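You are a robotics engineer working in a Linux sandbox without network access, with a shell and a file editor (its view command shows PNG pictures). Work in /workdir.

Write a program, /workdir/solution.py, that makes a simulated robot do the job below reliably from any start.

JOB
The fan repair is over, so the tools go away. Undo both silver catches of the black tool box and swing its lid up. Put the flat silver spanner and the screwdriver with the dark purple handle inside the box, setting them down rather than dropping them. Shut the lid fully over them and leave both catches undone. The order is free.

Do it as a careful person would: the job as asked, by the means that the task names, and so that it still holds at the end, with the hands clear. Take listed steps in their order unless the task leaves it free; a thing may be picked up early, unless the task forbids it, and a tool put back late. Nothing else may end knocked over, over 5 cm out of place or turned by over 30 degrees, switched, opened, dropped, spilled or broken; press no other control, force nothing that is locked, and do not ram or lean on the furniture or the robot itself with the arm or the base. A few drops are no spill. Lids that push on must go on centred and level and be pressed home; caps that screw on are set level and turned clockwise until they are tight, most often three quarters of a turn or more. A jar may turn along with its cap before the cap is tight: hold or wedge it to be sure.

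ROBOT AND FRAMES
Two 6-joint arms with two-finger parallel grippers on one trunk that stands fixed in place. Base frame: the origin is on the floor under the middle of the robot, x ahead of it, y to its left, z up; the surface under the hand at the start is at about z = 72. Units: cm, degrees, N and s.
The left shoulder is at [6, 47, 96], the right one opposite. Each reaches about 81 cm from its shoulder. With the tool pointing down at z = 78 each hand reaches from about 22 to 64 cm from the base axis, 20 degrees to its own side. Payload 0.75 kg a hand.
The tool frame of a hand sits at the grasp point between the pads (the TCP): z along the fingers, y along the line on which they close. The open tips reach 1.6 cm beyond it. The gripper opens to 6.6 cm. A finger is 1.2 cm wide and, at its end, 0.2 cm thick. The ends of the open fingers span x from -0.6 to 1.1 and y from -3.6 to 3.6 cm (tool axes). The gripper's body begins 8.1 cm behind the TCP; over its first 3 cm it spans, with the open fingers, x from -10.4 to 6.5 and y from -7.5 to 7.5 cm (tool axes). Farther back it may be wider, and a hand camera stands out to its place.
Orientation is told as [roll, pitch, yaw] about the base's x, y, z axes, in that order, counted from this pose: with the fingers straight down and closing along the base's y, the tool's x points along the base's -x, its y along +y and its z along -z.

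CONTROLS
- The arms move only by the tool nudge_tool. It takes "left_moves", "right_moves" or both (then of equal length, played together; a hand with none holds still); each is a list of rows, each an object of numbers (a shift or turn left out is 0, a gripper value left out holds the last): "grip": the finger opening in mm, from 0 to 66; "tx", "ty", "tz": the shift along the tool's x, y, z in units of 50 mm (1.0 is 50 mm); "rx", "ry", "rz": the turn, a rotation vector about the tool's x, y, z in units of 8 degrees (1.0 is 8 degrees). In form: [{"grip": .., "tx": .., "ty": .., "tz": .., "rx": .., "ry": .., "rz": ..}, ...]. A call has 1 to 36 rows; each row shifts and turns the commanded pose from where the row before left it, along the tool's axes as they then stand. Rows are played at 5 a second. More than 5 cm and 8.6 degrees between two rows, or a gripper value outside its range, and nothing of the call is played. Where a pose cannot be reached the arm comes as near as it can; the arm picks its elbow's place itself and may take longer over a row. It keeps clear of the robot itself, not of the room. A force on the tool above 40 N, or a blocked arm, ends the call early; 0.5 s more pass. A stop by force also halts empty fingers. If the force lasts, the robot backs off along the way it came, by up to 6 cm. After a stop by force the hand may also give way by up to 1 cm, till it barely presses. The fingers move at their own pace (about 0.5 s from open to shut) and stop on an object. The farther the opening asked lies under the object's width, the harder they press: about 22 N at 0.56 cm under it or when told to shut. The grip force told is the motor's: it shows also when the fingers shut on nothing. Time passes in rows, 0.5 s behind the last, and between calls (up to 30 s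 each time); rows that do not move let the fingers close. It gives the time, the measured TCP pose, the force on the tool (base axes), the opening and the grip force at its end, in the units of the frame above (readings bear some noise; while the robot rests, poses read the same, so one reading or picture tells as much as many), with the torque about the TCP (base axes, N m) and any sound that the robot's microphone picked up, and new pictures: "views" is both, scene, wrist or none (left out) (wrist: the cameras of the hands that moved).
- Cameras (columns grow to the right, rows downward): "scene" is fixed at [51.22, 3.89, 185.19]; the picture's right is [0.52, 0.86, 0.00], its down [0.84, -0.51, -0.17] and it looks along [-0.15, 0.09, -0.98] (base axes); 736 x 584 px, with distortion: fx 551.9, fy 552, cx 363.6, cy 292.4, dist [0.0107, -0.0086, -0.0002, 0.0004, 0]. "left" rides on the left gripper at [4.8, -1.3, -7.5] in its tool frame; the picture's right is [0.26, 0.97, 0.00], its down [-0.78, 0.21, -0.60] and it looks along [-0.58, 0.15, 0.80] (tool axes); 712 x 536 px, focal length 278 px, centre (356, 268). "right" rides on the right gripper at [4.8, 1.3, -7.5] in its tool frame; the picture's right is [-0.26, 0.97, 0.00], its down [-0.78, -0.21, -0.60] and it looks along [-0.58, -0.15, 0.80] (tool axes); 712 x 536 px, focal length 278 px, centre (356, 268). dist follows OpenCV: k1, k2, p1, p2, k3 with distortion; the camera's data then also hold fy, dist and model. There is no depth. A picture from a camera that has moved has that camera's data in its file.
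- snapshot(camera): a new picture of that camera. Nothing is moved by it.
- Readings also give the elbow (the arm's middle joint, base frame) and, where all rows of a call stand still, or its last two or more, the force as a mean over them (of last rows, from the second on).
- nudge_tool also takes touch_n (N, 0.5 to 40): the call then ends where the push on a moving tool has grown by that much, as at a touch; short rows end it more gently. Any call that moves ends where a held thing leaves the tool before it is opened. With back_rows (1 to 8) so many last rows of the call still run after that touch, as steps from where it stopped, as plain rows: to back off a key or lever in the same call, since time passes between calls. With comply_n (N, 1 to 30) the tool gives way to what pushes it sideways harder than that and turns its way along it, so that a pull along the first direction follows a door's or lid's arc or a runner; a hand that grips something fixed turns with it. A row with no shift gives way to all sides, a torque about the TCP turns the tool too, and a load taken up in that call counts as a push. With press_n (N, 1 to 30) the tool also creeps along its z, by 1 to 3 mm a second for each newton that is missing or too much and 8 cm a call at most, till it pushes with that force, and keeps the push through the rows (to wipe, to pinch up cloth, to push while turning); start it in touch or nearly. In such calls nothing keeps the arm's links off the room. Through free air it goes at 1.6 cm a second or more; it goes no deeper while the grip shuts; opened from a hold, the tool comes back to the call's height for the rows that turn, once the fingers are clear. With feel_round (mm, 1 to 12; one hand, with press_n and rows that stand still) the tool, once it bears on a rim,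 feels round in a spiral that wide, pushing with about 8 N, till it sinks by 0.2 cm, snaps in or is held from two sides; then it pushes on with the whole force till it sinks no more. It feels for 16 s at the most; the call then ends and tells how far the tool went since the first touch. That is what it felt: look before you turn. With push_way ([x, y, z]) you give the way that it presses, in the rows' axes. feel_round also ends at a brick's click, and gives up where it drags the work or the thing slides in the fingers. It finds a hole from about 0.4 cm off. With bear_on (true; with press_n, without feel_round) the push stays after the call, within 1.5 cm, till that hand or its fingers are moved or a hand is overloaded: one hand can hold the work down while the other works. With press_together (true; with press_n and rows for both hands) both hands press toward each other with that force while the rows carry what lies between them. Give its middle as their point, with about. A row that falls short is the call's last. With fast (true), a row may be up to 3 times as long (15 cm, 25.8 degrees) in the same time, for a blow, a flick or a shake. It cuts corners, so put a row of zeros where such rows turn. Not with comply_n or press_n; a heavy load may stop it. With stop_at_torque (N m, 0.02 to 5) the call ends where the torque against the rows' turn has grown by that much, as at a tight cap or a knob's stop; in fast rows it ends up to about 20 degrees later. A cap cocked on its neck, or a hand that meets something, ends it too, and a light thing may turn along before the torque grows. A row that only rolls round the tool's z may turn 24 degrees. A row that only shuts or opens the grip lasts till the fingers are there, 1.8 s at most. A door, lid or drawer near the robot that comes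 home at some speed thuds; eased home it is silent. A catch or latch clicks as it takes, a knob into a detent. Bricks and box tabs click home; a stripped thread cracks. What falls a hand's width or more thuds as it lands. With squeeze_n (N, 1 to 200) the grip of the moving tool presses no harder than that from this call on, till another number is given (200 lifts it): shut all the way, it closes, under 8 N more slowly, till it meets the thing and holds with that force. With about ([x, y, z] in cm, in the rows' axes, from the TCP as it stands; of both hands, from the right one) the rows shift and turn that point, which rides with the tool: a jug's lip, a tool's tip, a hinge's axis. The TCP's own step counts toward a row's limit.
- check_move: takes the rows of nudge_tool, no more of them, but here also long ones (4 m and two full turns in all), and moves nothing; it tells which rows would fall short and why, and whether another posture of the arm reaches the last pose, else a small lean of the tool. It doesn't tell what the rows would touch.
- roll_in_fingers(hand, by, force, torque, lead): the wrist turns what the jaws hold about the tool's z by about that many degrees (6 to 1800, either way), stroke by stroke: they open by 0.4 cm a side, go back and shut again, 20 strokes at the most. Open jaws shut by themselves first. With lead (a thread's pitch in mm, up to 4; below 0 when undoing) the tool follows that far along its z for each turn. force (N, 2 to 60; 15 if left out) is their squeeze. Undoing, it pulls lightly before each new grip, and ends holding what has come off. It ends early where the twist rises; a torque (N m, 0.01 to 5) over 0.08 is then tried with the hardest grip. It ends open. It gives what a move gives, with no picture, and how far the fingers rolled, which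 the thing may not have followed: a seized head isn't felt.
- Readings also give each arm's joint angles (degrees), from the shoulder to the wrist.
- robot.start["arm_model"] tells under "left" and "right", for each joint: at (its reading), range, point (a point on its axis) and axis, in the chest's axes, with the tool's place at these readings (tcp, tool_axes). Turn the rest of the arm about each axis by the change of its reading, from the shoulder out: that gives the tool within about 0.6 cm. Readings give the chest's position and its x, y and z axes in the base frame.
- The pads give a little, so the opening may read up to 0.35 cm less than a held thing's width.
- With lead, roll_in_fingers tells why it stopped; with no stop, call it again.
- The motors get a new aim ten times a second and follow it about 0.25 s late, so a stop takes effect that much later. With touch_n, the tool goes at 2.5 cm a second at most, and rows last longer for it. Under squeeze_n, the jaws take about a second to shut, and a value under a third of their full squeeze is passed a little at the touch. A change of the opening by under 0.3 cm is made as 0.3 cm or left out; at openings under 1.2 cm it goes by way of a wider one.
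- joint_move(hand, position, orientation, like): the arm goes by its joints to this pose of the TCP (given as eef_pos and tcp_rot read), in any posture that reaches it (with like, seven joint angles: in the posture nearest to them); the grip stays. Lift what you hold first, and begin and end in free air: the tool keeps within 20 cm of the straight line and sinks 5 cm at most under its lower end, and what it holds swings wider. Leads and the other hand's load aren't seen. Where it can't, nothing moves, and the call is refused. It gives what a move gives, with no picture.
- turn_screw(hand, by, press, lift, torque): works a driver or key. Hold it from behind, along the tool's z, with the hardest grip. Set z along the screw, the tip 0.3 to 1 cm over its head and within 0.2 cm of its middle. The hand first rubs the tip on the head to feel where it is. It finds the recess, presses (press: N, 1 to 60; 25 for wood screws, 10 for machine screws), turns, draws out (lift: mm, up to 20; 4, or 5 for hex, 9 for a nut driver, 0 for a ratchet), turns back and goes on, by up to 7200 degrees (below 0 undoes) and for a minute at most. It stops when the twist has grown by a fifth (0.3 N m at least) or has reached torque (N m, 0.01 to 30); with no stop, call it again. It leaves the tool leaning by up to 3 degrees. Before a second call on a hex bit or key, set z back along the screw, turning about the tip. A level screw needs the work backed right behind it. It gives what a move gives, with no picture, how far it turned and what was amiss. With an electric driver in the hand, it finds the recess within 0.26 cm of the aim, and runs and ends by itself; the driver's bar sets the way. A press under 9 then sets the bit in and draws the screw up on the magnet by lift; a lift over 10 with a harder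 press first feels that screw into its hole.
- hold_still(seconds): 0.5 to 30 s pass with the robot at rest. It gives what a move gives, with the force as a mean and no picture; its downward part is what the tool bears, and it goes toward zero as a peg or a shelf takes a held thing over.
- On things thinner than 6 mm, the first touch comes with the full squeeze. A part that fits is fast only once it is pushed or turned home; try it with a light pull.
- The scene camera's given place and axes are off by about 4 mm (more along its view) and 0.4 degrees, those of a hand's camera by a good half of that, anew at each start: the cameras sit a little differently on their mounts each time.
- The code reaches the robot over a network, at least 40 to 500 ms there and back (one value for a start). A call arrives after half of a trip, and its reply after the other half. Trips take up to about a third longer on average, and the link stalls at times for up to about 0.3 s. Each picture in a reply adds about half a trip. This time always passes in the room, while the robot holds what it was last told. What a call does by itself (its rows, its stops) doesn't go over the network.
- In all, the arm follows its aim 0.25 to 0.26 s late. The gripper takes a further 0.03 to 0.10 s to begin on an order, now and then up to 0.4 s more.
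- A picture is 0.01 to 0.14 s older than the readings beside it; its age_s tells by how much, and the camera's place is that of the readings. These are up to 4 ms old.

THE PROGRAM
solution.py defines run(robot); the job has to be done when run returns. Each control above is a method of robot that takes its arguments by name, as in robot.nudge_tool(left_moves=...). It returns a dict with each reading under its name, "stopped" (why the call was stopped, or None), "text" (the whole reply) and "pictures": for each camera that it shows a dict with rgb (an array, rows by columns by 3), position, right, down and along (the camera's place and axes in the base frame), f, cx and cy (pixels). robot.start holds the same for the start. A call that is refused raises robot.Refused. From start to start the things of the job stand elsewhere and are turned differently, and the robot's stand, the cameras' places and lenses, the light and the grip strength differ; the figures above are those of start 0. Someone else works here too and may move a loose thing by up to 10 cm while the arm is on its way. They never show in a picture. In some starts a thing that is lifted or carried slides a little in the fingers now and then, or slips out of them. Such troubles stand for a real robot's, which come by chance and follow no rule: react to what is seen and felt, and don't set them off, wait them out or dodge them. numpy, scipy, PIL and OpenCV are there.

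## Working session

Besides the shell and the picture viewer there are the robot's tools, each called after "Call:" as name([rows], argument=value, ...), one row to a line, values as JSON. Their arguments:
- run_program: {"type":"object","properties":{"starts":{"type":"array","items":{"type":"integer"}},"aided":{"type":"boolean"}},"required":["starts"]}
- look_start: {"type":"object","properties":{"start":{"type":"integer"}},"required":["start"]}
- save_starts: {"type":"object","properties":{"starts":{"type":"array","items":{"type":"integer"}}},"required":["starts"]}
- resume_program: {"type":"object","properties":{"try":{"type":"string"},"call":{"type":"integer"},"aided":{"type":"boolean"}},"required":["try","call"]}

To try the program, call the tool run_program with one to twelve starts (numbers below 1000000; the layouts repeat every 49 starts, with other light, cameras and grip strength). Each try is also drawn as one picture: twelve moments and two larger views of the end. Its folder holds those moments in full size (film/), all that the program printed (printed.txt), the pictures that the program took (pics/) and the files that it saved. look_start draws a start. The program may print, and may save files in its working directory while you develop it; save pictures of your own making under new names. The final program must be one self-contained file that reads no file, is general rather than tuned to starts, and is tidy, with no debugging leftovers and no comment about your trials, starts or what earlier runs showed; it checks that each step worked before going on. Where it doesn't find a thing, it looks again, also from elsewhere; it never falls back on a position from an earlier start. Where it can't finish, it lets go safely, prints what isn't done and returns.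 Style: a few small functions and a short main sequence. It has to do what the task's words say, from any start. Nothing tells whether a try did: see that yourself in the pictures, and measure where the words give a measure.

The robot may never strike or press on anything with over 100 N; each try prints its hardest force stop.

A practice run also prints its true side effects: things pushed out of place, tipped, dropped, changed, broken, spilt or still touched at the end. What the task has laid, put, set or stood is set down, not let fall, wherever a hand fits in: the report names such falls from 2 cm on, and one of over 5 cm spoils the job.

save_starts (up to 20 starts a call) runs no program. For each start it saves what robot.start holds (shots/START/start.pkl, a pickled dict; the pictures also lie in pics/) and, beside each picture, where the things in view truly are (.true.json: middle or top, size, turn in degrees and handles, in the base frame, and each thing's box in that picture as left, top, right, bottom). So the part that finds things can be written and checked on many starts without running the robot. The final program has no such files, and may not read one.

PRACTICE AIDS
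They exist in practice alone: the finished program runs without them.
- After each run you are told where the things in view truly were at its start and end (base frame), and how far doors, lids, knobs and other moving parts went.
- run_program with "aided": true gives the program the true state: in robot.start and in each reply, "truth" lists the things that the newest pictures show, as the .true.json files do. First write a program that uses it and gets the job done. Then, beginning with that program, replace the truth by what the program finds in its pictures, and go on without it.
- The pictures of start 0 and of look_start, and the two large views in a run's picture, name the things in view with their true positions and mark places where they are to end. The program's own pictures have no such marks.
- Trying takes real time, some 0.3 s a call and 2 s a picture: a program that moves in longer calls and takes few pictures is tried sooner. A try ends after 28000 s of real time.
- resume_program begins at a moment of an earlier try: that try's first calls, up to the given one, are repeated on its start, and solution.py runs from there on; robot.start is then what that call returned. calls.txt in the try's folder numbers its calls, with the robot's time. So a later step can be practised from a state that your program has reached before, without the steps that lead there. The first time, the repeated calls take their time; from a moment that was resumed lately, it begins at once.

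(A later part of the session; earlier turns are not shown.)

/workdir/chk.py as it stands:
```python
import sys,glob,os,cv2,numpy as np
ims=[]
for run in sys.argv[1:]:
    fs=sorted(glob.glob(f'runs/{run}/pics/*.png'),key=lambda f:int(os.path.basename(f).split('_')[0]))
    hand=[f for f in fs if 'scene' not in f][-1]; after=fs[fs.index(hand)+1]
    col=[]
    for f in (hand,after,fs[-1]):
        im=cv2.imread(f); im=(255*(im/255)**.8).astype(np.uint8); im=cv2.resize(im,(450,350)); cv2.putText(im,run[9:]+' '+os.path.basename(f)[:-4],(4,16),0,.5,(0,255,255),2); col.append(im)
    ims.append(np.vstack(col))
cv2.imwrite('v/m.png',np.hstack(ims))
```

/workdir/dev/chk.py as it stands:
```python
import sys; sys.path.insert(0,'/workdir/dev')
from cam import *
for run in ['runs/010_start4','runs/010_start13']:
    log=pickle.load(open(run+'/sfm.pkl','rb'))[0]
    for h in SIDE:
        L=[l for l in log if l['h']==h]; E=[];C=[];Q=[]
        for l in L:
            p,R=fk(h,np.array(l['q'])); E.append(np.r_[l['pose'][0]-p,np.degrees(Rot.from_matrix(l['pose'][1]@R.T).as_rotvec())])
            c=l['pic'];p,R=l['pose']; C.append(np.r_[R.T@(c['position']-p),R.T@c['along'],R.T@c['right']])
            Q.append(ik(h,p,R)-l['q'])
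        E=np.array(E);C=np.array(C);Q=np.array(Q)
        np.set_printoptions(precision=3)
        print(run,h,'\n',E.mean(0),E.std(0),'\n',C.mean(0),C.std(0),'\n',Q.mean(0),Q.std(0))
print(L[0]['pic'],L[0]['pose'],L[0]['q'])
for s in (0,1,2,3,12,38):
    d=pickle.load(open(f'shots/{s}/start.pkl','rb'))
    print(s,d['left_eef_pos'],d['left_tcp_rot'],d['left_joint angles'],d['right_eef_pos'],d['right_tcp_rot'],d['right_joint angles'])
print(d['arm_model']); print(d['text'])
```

Call:
run_program(starts=[157647,74676,534034,76782,18765,428555,181847,192606,892223,20405,270198,631801])

```text
start 157647: the program ran to its end; ended at 453 s after 137 calls; force stops 0; side effects: none; picture: runs/065_start157647/film.png
truly, at the start (base frame, cm): left tool box catch middle [36.4, 6.9, 84.3], turned to 0.0 degrees (shut 0.0, open 100.0); right tool box catch middle [35.8, -15.5, 84.3], turned to 0.0 degrees (shut 0.0, open 100.0); tool box lid middle [47.3, -4.6, 88.7], turned to -0.0 degrees (shut 0.0, open 105.0); spanner middle [32.4, 37.3, 72.4], turned -89.0 degrees; tool box middle [47.4, -4.6, 78.1], turned -91.0 degrees; cross-head screwdriver middle [32.8, -0.7, 73.5], turned -94.0 degrees
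truly, at the end (base frame, cm): left tool box catch middle [34.6, 6.6, 81.4], turned to 100.0 degrees (shut 0.0, open 100.0); right tool box catch middle [34.4, -15.8, 81.4], turned to 100.0 degrees (shut 0.0, open 100.0); tool box lid middle [47.0, -4.7, 88.7], turned to -0.0 degrees (shut 0.0, open 105.0); spanner middle [47.1, -3.4, 72.8], turned 150.0 degrees; tool box middle [47.1, -4.7, 78.1], turned -91.0 degrees; cross-head screwdriver middle [50.4, -8.3, 74.3], turned -106.0 degrees
truly, parts that move: left tool box catch turns from 0 (shut) to 100 (open) degrees: 0 at the start, 0 to 100 on the way, 100 at the end; right tool box catch turns from 0 (shut) to 100 (open) degrees: 0 at the start, 0 to 100 on the way, 100 at the end; tool box lid turns from 0 (shut) to 105 (open) degrees: -0 at the start, -0 to 105 on the way, -0 at the end
Both tools are in the box, the lid is shut and the catches are undone.

start 74676: the program ran to its end; ended at 432 s after 129 calls; force stops 0; side effects: none; picture: runs/065_start74676/film.png
truly, at the start (base frame, cm): left tool box catch middle [34.6, 1.2, 84.3], turned to 0.0 degrees (shut 0.0, open 100.0); right tool box catch middle [34.6, -21.2, 84.3], turned to 0.0 degrees (shut 0.0, open 100.0); tool box lid middle [45.8, -10.0, 88.7], turned to -0.0 degrees (shut 0.0, open 105.0); spanner middle [35.7, 32.0, 72.4], turned -126.0 degrees; tool box middle [45.9, -10.0, 78.1], turned -90.0 degrees; cross-head screwdriver middle [27.9, -8.3, 73.5], turned -88.0 degrees
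truly, at the end (base frame, cm): left tool box catch middle [32.6, 0.8, 81.4], turned to 100.0 degrees (shut 0.0, open 100.0); right tool box catch middle [32.8, -21.6, 81.4], turned to 100.0 degrees (shut 0.0, open 100.0); tool box lid middle [45.1, -10.3, 88.7], turned to -0.0 degrees (shut 0.0, open 105.0); spanner middle [44.7, -8.8, 72.8], turned -15.0 degrees; tool box middle [45.2, -10.3, 78.1], turned -89.0 degrees; cross-head screwdriver middle [48.7, -11.8, 74.2], turned -103.0 degrees
truly, parts that move: left tool box catch turns from 0 (shut) to 100 (open) degrees: 0 at the start, 0 to 100 on the way, 100 at the end; right tool box catch turns from 0 (shut) to 100 (open) degrees: 0 at the start, 0 to 100 on the way, 100 at the end; tool box lid turns from 0 (shut) to 105 (open) degrees: -0 at the start, -0 to 105 on the way, -0 at the end
Both tools are in the box, the lid is shut and the catches are undone.

start 534034: the program ran to its end; ended at 391 s after 120 calls; force stops 0; side effects: none; picture: runs/065_start534034/film.png
truly, at the start (base frame, cm): left tool box catch middle [35.4, 10.4, 84.3], turned to 0.0 degrees (shut 0.0, open 100.0); right tool box catch middle [40.1, -11.5, 84.3], turned to 0.0 degrees (shut 0.0, open 100.0); tool box lid middle [48.7, 1.8, 88.7], turned to -0.0 degrees (shut 0.0, open 105.0); spanner middle [35.0, 55.1, 72.4], turned -113.0 degrees; tool box middle [48.8, 1.8, 78.1], turned -78.0 degrees; cross-head screwdriver middle [26.5, 27.9, 73.5], turned 68.0 degrees
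truly, at the end (base frame, cm): left tool box catch middle [34.3, 10.8, 81.4], turned to 100.0 degrees (shut 0.0, open 100.0); right tool box catch middle [38.6, -11.2, 81.4], turned to 100.0 degrees (shut 0.0, open 100.0); tool box lid middle [48.6, 2.2, 88.7], turned to -0.0 degrees (shut 0.0, open 105.0); spanner middle [53.0, 1.7, 72.8], turned -109.0 degrees; tool box middle [48.7, 2.2, 78.1], turned -79.0 degrees; cross-head screwdriver middle [50.2, -4.0, 74.0], turned -83.0 degrees
truly, parts that move: left tool box catch turns from 0 (shut) to 100 (open) degrees: 0 at the start, 0 to 100 on the way, 100 at the end; right tool box catch turns from 0 (shut) to 100 (open) degrees: 0 at the start, 0 to 100 on the way, 100 at the end; tool box lid turns from 0 (shut) to 105 (open) degrees: -0 at the start, -0 to 105 on the way, -0 at the end; right table drawer slides from 0 (shut) to 300 (open) mm: 0 at the start, 0 to 0 on the way, 0 at the end; left table drawer slides from 0 (shut) to 300 (open) mm: 0 at the start, 0 to 0 on the way, 0 at the end; rim ring clip turns from 0 (shut) to 80 (open) degrees: 80 at the start, 80 to 80 on the way, 80 at the end
Both tools are in the box, the lid is shut and the catches are undone.

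start 76782: the program ran to its end; ended at 459 s after 143 calls; force stops 0; side effects: none; picture: runs/065_start76782/film.png
truly, at the start (base frame, cm): left tool box catch middle [39.6, 1.2, 84.3], turned to 0.0 degrees (shut 0.0, open 100.0); right tool box catch middle [39.6, -21.2, 84.3], turned to 0.0 degrees (shut 0.0, open 100.0); tool box lid middle [50.8, -10.0, 88.7], turned to -0.0 degrees (shut 0.0, open 105.0); spanner middle [43.2, 22.9, 72.4], turned 26.0 degrees; tool box middle [50.9, -10.0, 78.1], turned -90.0 degrees; cross-head screwdriver middle [33.4, 5.8, 73.5], turned -97.0 degrees
truly, at the end (base frame, cm): left tool box catch middle [38.3, 0.9, 81.4], turned to 100.0 degrees (shut 0.0, open 100.0); right tool box catch middle [38.7, -21.5, 81.4], turned to 100.0 degrees (shut 0.0, open 100.0); tool box lid middle [50.9, -10.1, 88.7], turned to -0.0 degrees (shut 0.0, open 105.0); spanner middle [55.3, -11.9, 72.8], turned 65.0 degrees; tool box middle [51.0, -10.1, 78.1], turned -89.0 degrees; cross-head screwdriver middle [51.4, -7.1, 73.7], turned 151.0 degrees
truly, parts that move: left tool box catch turns from 0 (shut) to 100 (open) degrees: 0 at the start, 0 to 100 on the way, 100 at the end; right tool box catch turns from 0 (shut) to 100 (open) degrees: 0 at the start, 0 to 100 on the way, 100 at the end; tool box lid turns from 0 (shut) to 105 (open) degrees: -0 at the start, -0 to 105 on the way, -0 at the end; right table drawer slides from 0 (shut) to 300 (open) mm: 0 at the start, 0 to 0 on the way, 0 at the end; left table drawer slides from 0 (shut) to 300 (open) mm: 0 at the start, 0 to 0 on the way, 0 at the end; rim ring clip turns from 0 (shut) to 80 (open) degrees: 80 at the start, 80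 to 80 on the way, 80 at the end
Both tools are in the box, the lid is shut and the catches are undone.

start 18765: the program ran to its end; ended at 487 s after 143 calls; force stops 0; side effects: none; picture: runs/065_start18765/film.png
truly, at the start (base frame, cm): left tool box catch middle [37.2, -1.5, 84.3], turned to 0.0 degrees (shut 0.0, open 100.0); right tool box catch middle [36.6, -23.9, 84.3], turned to 0.0 degrees (shut 0.0, open 100.0); tool box lid middle [48.1, -13.0, 88.7], turned to -0.0 degrees (shut 0.0, open 105.0); spanner middle [42.8, 20.1, 72.4], turned -64.0 degrees; tool box middle [48.2, -13.0, 78.1], turned -91.0 degrees; cross-head screwdriver middle [30.5, -4.2, 73.5], turned 81.0 degrees
truly, at the end (base frame, cm): left tool box catch middle [35.6, -1.7, 81.4], turned to 100.0 degrees (shut 0.0, open 100.0); right tool box catch middle [35.3, -24.1, 81.4], turned to 100.0 degrees (shut 0.0, open 100.0); tool box lid middle [47.9, -13.1, 88.7], turned to -0.0 degrees (shut 0.0, open 105.0); spanner middle [48.8, -12.9, 72.8], turned -30.0 degrees; tool box middle [47.9, -13.1, 78.1], turned -91.0 degrees; cross-head screwdriver middle [50.9, -18.9, 74.4], turned -91.0 degrees
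truly, parts that move: left tool box catch turns from 0 (shut) to 100 (open) degrees: 0 at the start, 0 to 100 on the way, 100 at the end; right tool box catch turns from 0 (shut) to 100 (open) degrees: 0 at the start, 0 to 100 on the way, 100 at the end; tool box lid turns from 0 (shut) to 105 (open) degrees: -0 at the start, -0 to 105 on the way, -0 at the end; right table drawer slides from 0 (shut) to 300 (open) mm: 0 at the start, 0 to 0 on the way, 0 at the end
Both tools are in the box, the lid is shut and the catches are undone.

start 428555: the program ran to its end; ended at 404 s after 117 calls; force stops 0; side effects: none; picture: runs/065_start428555/film.png
truly, at the start (base frame, cm): left tool box catch middle [35.8, 6.1, 84.3], turned to 0.0 degrees (shut 0.0, open 100.0); right tool box catch middle [33.5, -16.2, 84.3], turned to 0.0 degrees (shut 0.0, open 100.0); tool box lid middle [45.8, -6.2, 88.7], turned to -0.0 degrees (shut 0.0, open 105.0); spanner middle [33.3, 44.8, 72.4], turned 156.0 degrees; tool box middle [45.9, -6.2, 78.1], turned -96.0 degrees; cross-head screwdriver middle [31.8, 26.3, 73.5], turned 113.0 degrees
truly, at the end (base frame, cm): left tool box catch middle [34.4, 6.0, 81.4], turned to 100.0 degrees (shut 0.0, open 100.0); right tool box catch middle [32.5, -16.3, 81.4], turned to 100.0 degrees (shut 0.0, open 100.0); tool box lid middle [45.9, -6.2, 88.7], turned to -0.0 degrees (shut 0.0, open 105.0); spanner middle [49.6, -6.9, 72.8], turned -125.0 degrees; tool box middle [45.9, -6.2, 78.1], turned -95.0 degrees; cross-head screwdriver middle [48.8, -10.9, 73.7], turned -126.0 degrees
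truly, parts that move: left tool box catch turns from 0 (shut) to 100 (open) degrees: 0 at the start, 0 to 100 on the way, 100 at the end; right tool box catch turns from 0 (shut) to 100 (open) degrees: 0 at the start, 0 to 100 on the way, 100 at the end; tool box lid turns from 0 (shut) to 105 (open) degrees: -0 at the start, -0 to 105 on the way, -0 at the end; rim ring clip turns from 0 (shut) to 80 (open) degrees: 80 at the start, 80 to 80 on the way, 80 at the end
Both tools are in the box, the lid is shut and the catches are undone.

start 181847: the program ran to its end; ended at 474 s after 135 calls; force stops 0; side effects: none; picture: runs/065_start181847/film.png
truly, at the start (base frame, cm): left tool box catch middle [39.2, 6.5, 84.3], turned to 0.0 degrees (shut 0.0, open 100.0); right tool box catch middle [42.7, -15.7, 84.3], turned to 0.0 degrees (shut 0.0, open 100.0); tool box lid middle [52.0, -2.8, 88.7], turned to -0.0 degrees (shut 0.0, open 105.0); spanner middle [36.1, 35.6, 72.4], turned 152.0 degrees; tool box middle [52.1, -2.8, 78.1], turned -81.0 degrees; cross-head screwdriver middle [31.1, 17.3, 73.5], turned 101.0 degrees
truly, at the end (base frame, cm): left tool box catch middle [38.1, 7.5, 81.4], turned to 100.0 degrees (shut 0.0, open 100.0); right tool box catch middle [41.1, -14.7, 81.4], turned to 100.0 degrees (shut 0.0, open 100.0); tool box lid middle [52.0, -1.9, 88.7], turned to -0.0 degrees (shut 0.0, open 105.0); spanner middle [55.8, -1.8, 72.8], turned -112.0 degrees; tool box middle [52.0, -1.9, 78.1], turned -82.0 degrees
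truly, parts that move: left tool box catch turns from 0 (shut) to 100 (open) degrees: 0 at the start, 0 to 100 on the way, 100 at the end; right tool box catch turns from 0 (shut) to 100 (open) degrees: 0 at the start, 0 to 100 on the way, 100 at the end; tool box lid turns from 0 (shut) to 105 (open) degrees: -0 at the start, -0 to 105 on the way, -0 at the end; right table drawer slides from 0 (shut) to 300 (open) mm: 0 at the start, 0 to 0 on the way, 0 at the end; left table drawer slides from 0 (shut) to 300 (open) mm: 0 at the start, 0 to 0 on the way, 0 at the end
Both tools are in the box, the lid is shut and the catches are undone.

start 192606: the program ran to its end; ended at 388 s after 113 calls; force stops 0; side effects: none; picture: runs/065_start192606/film.png
truly, at the start (base frame, cm): left tool box catch middle [44.6, 11.2, 84.3], turned to 0.0 degrees (shut 0.0, open 100.0); right tool box catch middle [44.6, -11.2, 84.3], turned to 0.0 degrees (shut 0.0, open 100.0); tool box lid middle [55.8, 0.0, 88.7], turned to -0.0 degrees (shut 0.0, open 105.0); spanner middle [33.5, 25.2, 72.4], turned 89.0 degrees; tool box middle [55.9, 0.0, 78.1], turned -90.0 degrees; cross-head screwdriver middle [34.1, 3.9, 73.5], turned 75.0 degrees
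truly, at the end (base frame, cm): left tool box catch middle [43.5, 12.0, 81.4], turned to 100.0 degrees (shut 0.0, open 100.0); right tool box catch middle [43.2, -10.4, 81.4], turned to 100.0 degrees (shut 0.0, open 100.0); tool box lid middle [55.8, 0.6, 88.7], turned to -0.0 degrees (shut 0.0, open 105.0); spanner middle [54.3, 1.2, 72.8], turned 149.0 degrees; tool box middle [55.9, 0.6, 78.1], turned -91.0 degrees
truly, parts that move: left tool box catch turns from 0 (shut) to 100 (open) degrees: 0 at the start, 0 to 100 on the way, 100 at the end; right tool box catch turns from 0 (shut) to 100 (open) degrees: 0 at the start, 0 to 100 on the way, 100 at the end; tool box lid turns from 0 (shut) to 105 (open) degrees: -0 at the start, -0 to 105 on the way, -0 at the end; right table drawer slides from 0 (shut) to 300 (open) mm: 0 at the start, 0 to 0 on the way, 0 at the end
Both tools are in the box, the lid is shut and the catches are undone.

start 892223: the program ran to its end; ended at 512 s after 155 calls; force stops 0; side effects: none; picture: runs/065_start892223/film.png
truly, at the start (base frame, cm): left tool box catch middle [39.1, 11.3, 84.3], turned to 0.0 degrees (shut 0.0, open 100.0); right tool box catch middle [34.7, -10.7, 84.3], turned to 0.0 degrees (shut 0.0, open 100.0); tool box lid middle [47.9, -1.9, 88.7], turned to -0.0 degrees (shut 0.0, open 105.0); spanner middle [33.2, 43.0, 72.4], turned -170.0 degrees; tool box middle [48.0, -1.9, 78.1], turned -101.0 degrees; cross-head screwdriver middle [27.3, 25.0, 73.5], turned 74.0 degrees
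truly, at the end (base frame, cm): left tool box catch middle [37.0, 10.5, 81.4], turned to 100.0 degrees (shut 0.0, open 100.0); right tool box catch middle [33.3, -11.6, 81.4], turned to 100.0 degrees (shut 0.0, open 100.0); tool box lid middle [47.4, -2.6, 88.7], turned to -0.0 degrees (shut 0.0, open 105.0); spanner middle [46.3, -8.3, 72.8], turned 97.0 degrees; tool box middle [47.5, -2.6, 78.1], turned -100.0 degrees; cross-head screwdriver middle [48.6, -11.2, 73.7], turned -99.0 degrees
truly, parts that move: left tool box catch turns from 0 (shut) to 100 (open) degrees: 0 at the start, 0 to 100 on the way, 100 at the end; right tool box catch turns from 0 (shut) to 100 (open) degrees: 0 at the start, 0 to 100 on the way, 100 at the end; tool box lid turns from 0 (shut) to 105 (open) degrees: -0 at the start, -0 to 105 on the way, -0 at the end; right table drawer slides from 0 (shut) to 300 (open) mm: 0 at the start, 0 to 0 on the way, 0 at the end; left table drawer slides from 0 (shut) to 300 (open) mm: 0 at the start, 0 to 0 on the way, 0 at the end; rim ring clip turns from 0 (shut) to 80 (open) degrees: 80 at the start, 80 to 80 on the way, 80 at the end
Both tools are in the box, the lid is shut and the catches are undone.

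start 20405: the program ran to its end; ended at 4041 s after 954 calls; force stops 0; side effects: none; picture: runs/065_start20405/film.png
truly, at the start (base frame, cm): left tool box catch middle [44.6, 11.2, 84.3], turned to 0.0 degrees (shut 0.0, open 100.0); right tool box catch middle [44.6, -11.2, 84.3], turned to 0.0 degrees (shut 0.0, open 100.0); tool box lid middle [55.8, 0.0, 88.7], turned to -0.0 degrees (shut 0.0, open 105.0); spanner middle [38.6, 36.3, 72.4], turned -8.0 degrees; tool box middle [55.9, 0.0, 78.1], turned -90.0 degrees; cross-head screwdriver middle [29.3, 17.4, 73.5], turned -92.0 degrees
truly, at the end (base frame, cm): left tool box catch middle [44.7, 11.9, 81.4], turned to 100.0 degrees (shut 0.0, open 100.0); right tool box catch middle [43.0, -10.4, 81.4], turned to 100.0 degrees (shut 0.0, open 100.0); tool box lid middle [56.2, -0.2, 88.7], turned to -0.0 degrees (shut 0.0, open 105.0); spanner middle [38.6, 36.3, 72.4], turned -8.0 degrees; tool box middle [56.3, -0.2, 78.1], turned -94.0 degrees
truly, parts that move: left tool box catch turns from 0 (shut) to 100 (open) degrees: 0 at the start, 0 to 100 on the way, 100 at the end; right tool box catch turns from 0 (shut) to 100 (open) degrees: 0 at the start, 0 to 100 on the way, 100 at the end; tool box lid turns from 0 (shut) to 105 (open) degrees: -0 at the start, -0 to 105 on the way, -0 at the end; right table drawer slides from 0 (shut) to 300 (open) mm: 0 at the start, 0 to 0 on the way, 0 at the end
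Not done: the spanner slipped into the box and could not be laid down anew.
Both tools are in the box, the lid is shut and the catches are undone.

start 270198: the program ran to its end; ended at 599 s after 180 calls; force stops 0; side effects: none; picture: runs/065_start270198/film.png
truly, at the start (base frame, cm): left tool box catch middle [58.0, -15.2, 84.3], turned to 0.0 degrees (shut 0.0, open 100.0); right tool box catch middle [55.7, 7.1, 84.3], turned to 0.0 degrees (shut 0.0, open 100.0); tool box lid middle [45.7, -5.2, 88.7], turned to -0.0 degrees (shut 0.0, open 105.0); spanner middle [25.7, 26.4, 72.4], turned -95.0 degrees; tool box middle [45.6, -5.2, 78.1], turned 96.0 degrees; cross-head screwdriver middle [27.4, 3.9, 73.5], turned 107.0 degrees
truly, at the end (base frame, cm): left tool box catch middle [59.8, -12.5, 81.4], turned to 100.0 degrees (shut 0.0, open 100.0); right tool box catch middle [54.3, 9.2, 81.4], turned to 100.0 degrees (shut 0.0, open 100.0); tool box lid middle [45.0, -4.7, 88.7], turned to -0.0 degrees (shut 0.0, open 105.0); spanner middle [44.8, -7.1, 72.8], turned 167.0 degrees; tool box middle [44.9, -4.8, 78.1], turned 104.0 degrees; cross-head screwdriver middle [41.5, 2.1, 73.7], turned -44.0 degrees
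truly, parts that move: left tool box catch turns from 0 (shut) to 100 (open) degrees: 0 at the start, 0 to 100 on the way, 100 at the end; right tool box catch turns from 0 (shut) to 100 (open) degrees: 0 at the start, 0 to 100 on the way, 100 at the end; tool box lid turns from 0 (shut) to 105 (open) degrees: -0 at the start, -0 to 105 on the way, -0 at the end; right table drawer slides from 0 (shut) to 300 (open) mm: 0 at the start, 0 to 0 on the way, 0 at the end
Both tools are in the box, the lid is shut and the catches are undone.

start 631801: the program ran to its end; ended at 598 s after 156 calls; force stops 0; side effects: none; picture: runs/065_start631801/film.png
truly, at the start (base frame, cm): left tool box catch middle [33.1, -4.6, 84.3], turned to 0.0 degrees (shut 0.0, open 100.0); right tool box catch middle [37.0, -26.7, 84.3], turned to 0.0 degrees (shut 0.0, open 100.0); tool box lid middle [46.1, -13.7, 88.7], turned to -0.0 degrees (shut 0.0, open 105.0); spanner middle [45.8, 22.0, 72.4], turned 61.0 degrees; tool box middle [46.2, -13.7, 78.1], turned -80.0 degrees; cross-head screwdriver middle [24.3, -10.1, 73.5], turned -90.0 degrees
truly, at the end (base frame, cm): left tool box catch middle [32.9, -4.3, 81.4], turned to 100.0 degrees (shut 0.0, open 100.0); right tool box catch middle [35.8, -26.5, 81.4], turned to 100.0 degrees (shut 0.0, open 100.0); tool box lid middle [46.7, -13.8, 88.7], turned to -0.0 degrees (shut 0.0, open 105.0); spanner middle [49.7, -13.1, 72.8], turned 69.0 degrees; tool box middle [46.8, -13.8, 78.1], turned -83.0 degrees; cross-head screwdriver middle [46.9, -11.8, 74.2], turned 160.0 degrees
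truly, parts that move: left tool box catch turns from 0 (shut) to 100 (open) degrees: 0 at the start, 0 to 100 on the way, 100 at the end; right tool box catch turns from 0 (shut) to 100 (open) degrees: 0 at the start, 0 to 100 on the way, 100 at the end; tool box lid turns from 0 (shut) to 105 (open) degrees: -0 at the start, -0 to 105 on the way, -0 at the end; rim ring clip turns from 0 (shut) to 80 (open) degrees: 80 at the start, 80 to 80 on the way, 80 at the end
Both tools are in the box, the lid is shut and the catches are undone.
```

```bash
cd /workdir; ls runs/065_start20405 | head; ls runs/065_start20405/pics | wc -l; cat runs/065_start20405/printed.txt; head -60 runs/065_start20405/calls.txt | cut -c1-200
```

```text
calls.txt
film
film.png
pics
printed.txt
solution.py
760
Not done: the spanner slipped into the box and could not be laid down anew.
Both tools are in the box, the lid is shut and the catches are undone.
1 4.0 s nudge_tool
2 9.1 s nudge_tool
3 9.3 s snapshot
4 14.4 s nudge_tool
5 18.4 s nudge_tool
6 21.8 s nudge_tool
7 27.0 s nudge_tool
8 33.4 s nudge_tool
9 36.5 s nudge_tool
10 44.1 s nudge_tool
11 47.4 s nudge_tool
12 51.0 s nudge_tool
13 54.3 s nudge_tool
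14 57.6 s nudge_tool
15 65.3 s nudge_tool
16 67.0 s nudge_tool
17 70.9 s nudge_tool
18 74.9 s nudge_tool
19 78.3 s nudge_tool
20 80.9 s nudge_tool
21 84.7 s nudge_tool
22 90.7 s nudge_tool
23 94.7 s nudge_tool
24 97.6 s nudge_tool
25 105.2 s nudge_tool
26 108.1 s nudge_tool
27 110.9 s nudge_tool
28 118.3 s nudge_tool
29 118.5 s snapshot
30 118.8 s snapshot
31 122.9 s snapshot
32 130.6 s nudge_tool
33 137.6 s nudge_tool
34 144.0 s nudge_tool
35 150.7 s nudge_tool
36 154.4 s nudge_tool
37 158.4 s nudge_tool
38 165.9 s nudge_tool
39 167.8 s nudge_tool
40 175.6 s nudge_tool
41 177.6 s nudge_tool
42 182.2 s nudge_tool
43 187.0 s nudge_tool
44 194.2 s nudge_tool
45 202.0 s nudge_tool
46 202.1 s snapshot
47 202.5 s snapshot
48 204.0 s snapshot
49 208.8 s nudge_tool
50 215.5 s nudge_tool
51 222.5 s nudge_tool
52 228.8 s nudge_tool
53 235.4 s nudge_tool
54 239.1 s nudge_tool
55 243.1 s nudge_tool
56 250.6 s nudge_tool
57 252.6 s nudge_tool
58 260.4 s nudge_tool
59 262.5 s nudge_tool
60 267.0 s nudge_tool
```

```bash
cd /workdir; python chk.py 065_start181847 065_start192606 065_start20405; cat src/p*.py | diff - solution.py && echo same; wc -l src/*
```

```text
same
  322 src/p1.py
  229 src/p2.py
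  118 src/p3.py
  101 src/p4.py
  116 src/p45.py
  223 src/p5.py
  266 src/p6.py
   64 src/p7.py
 1439 total
```

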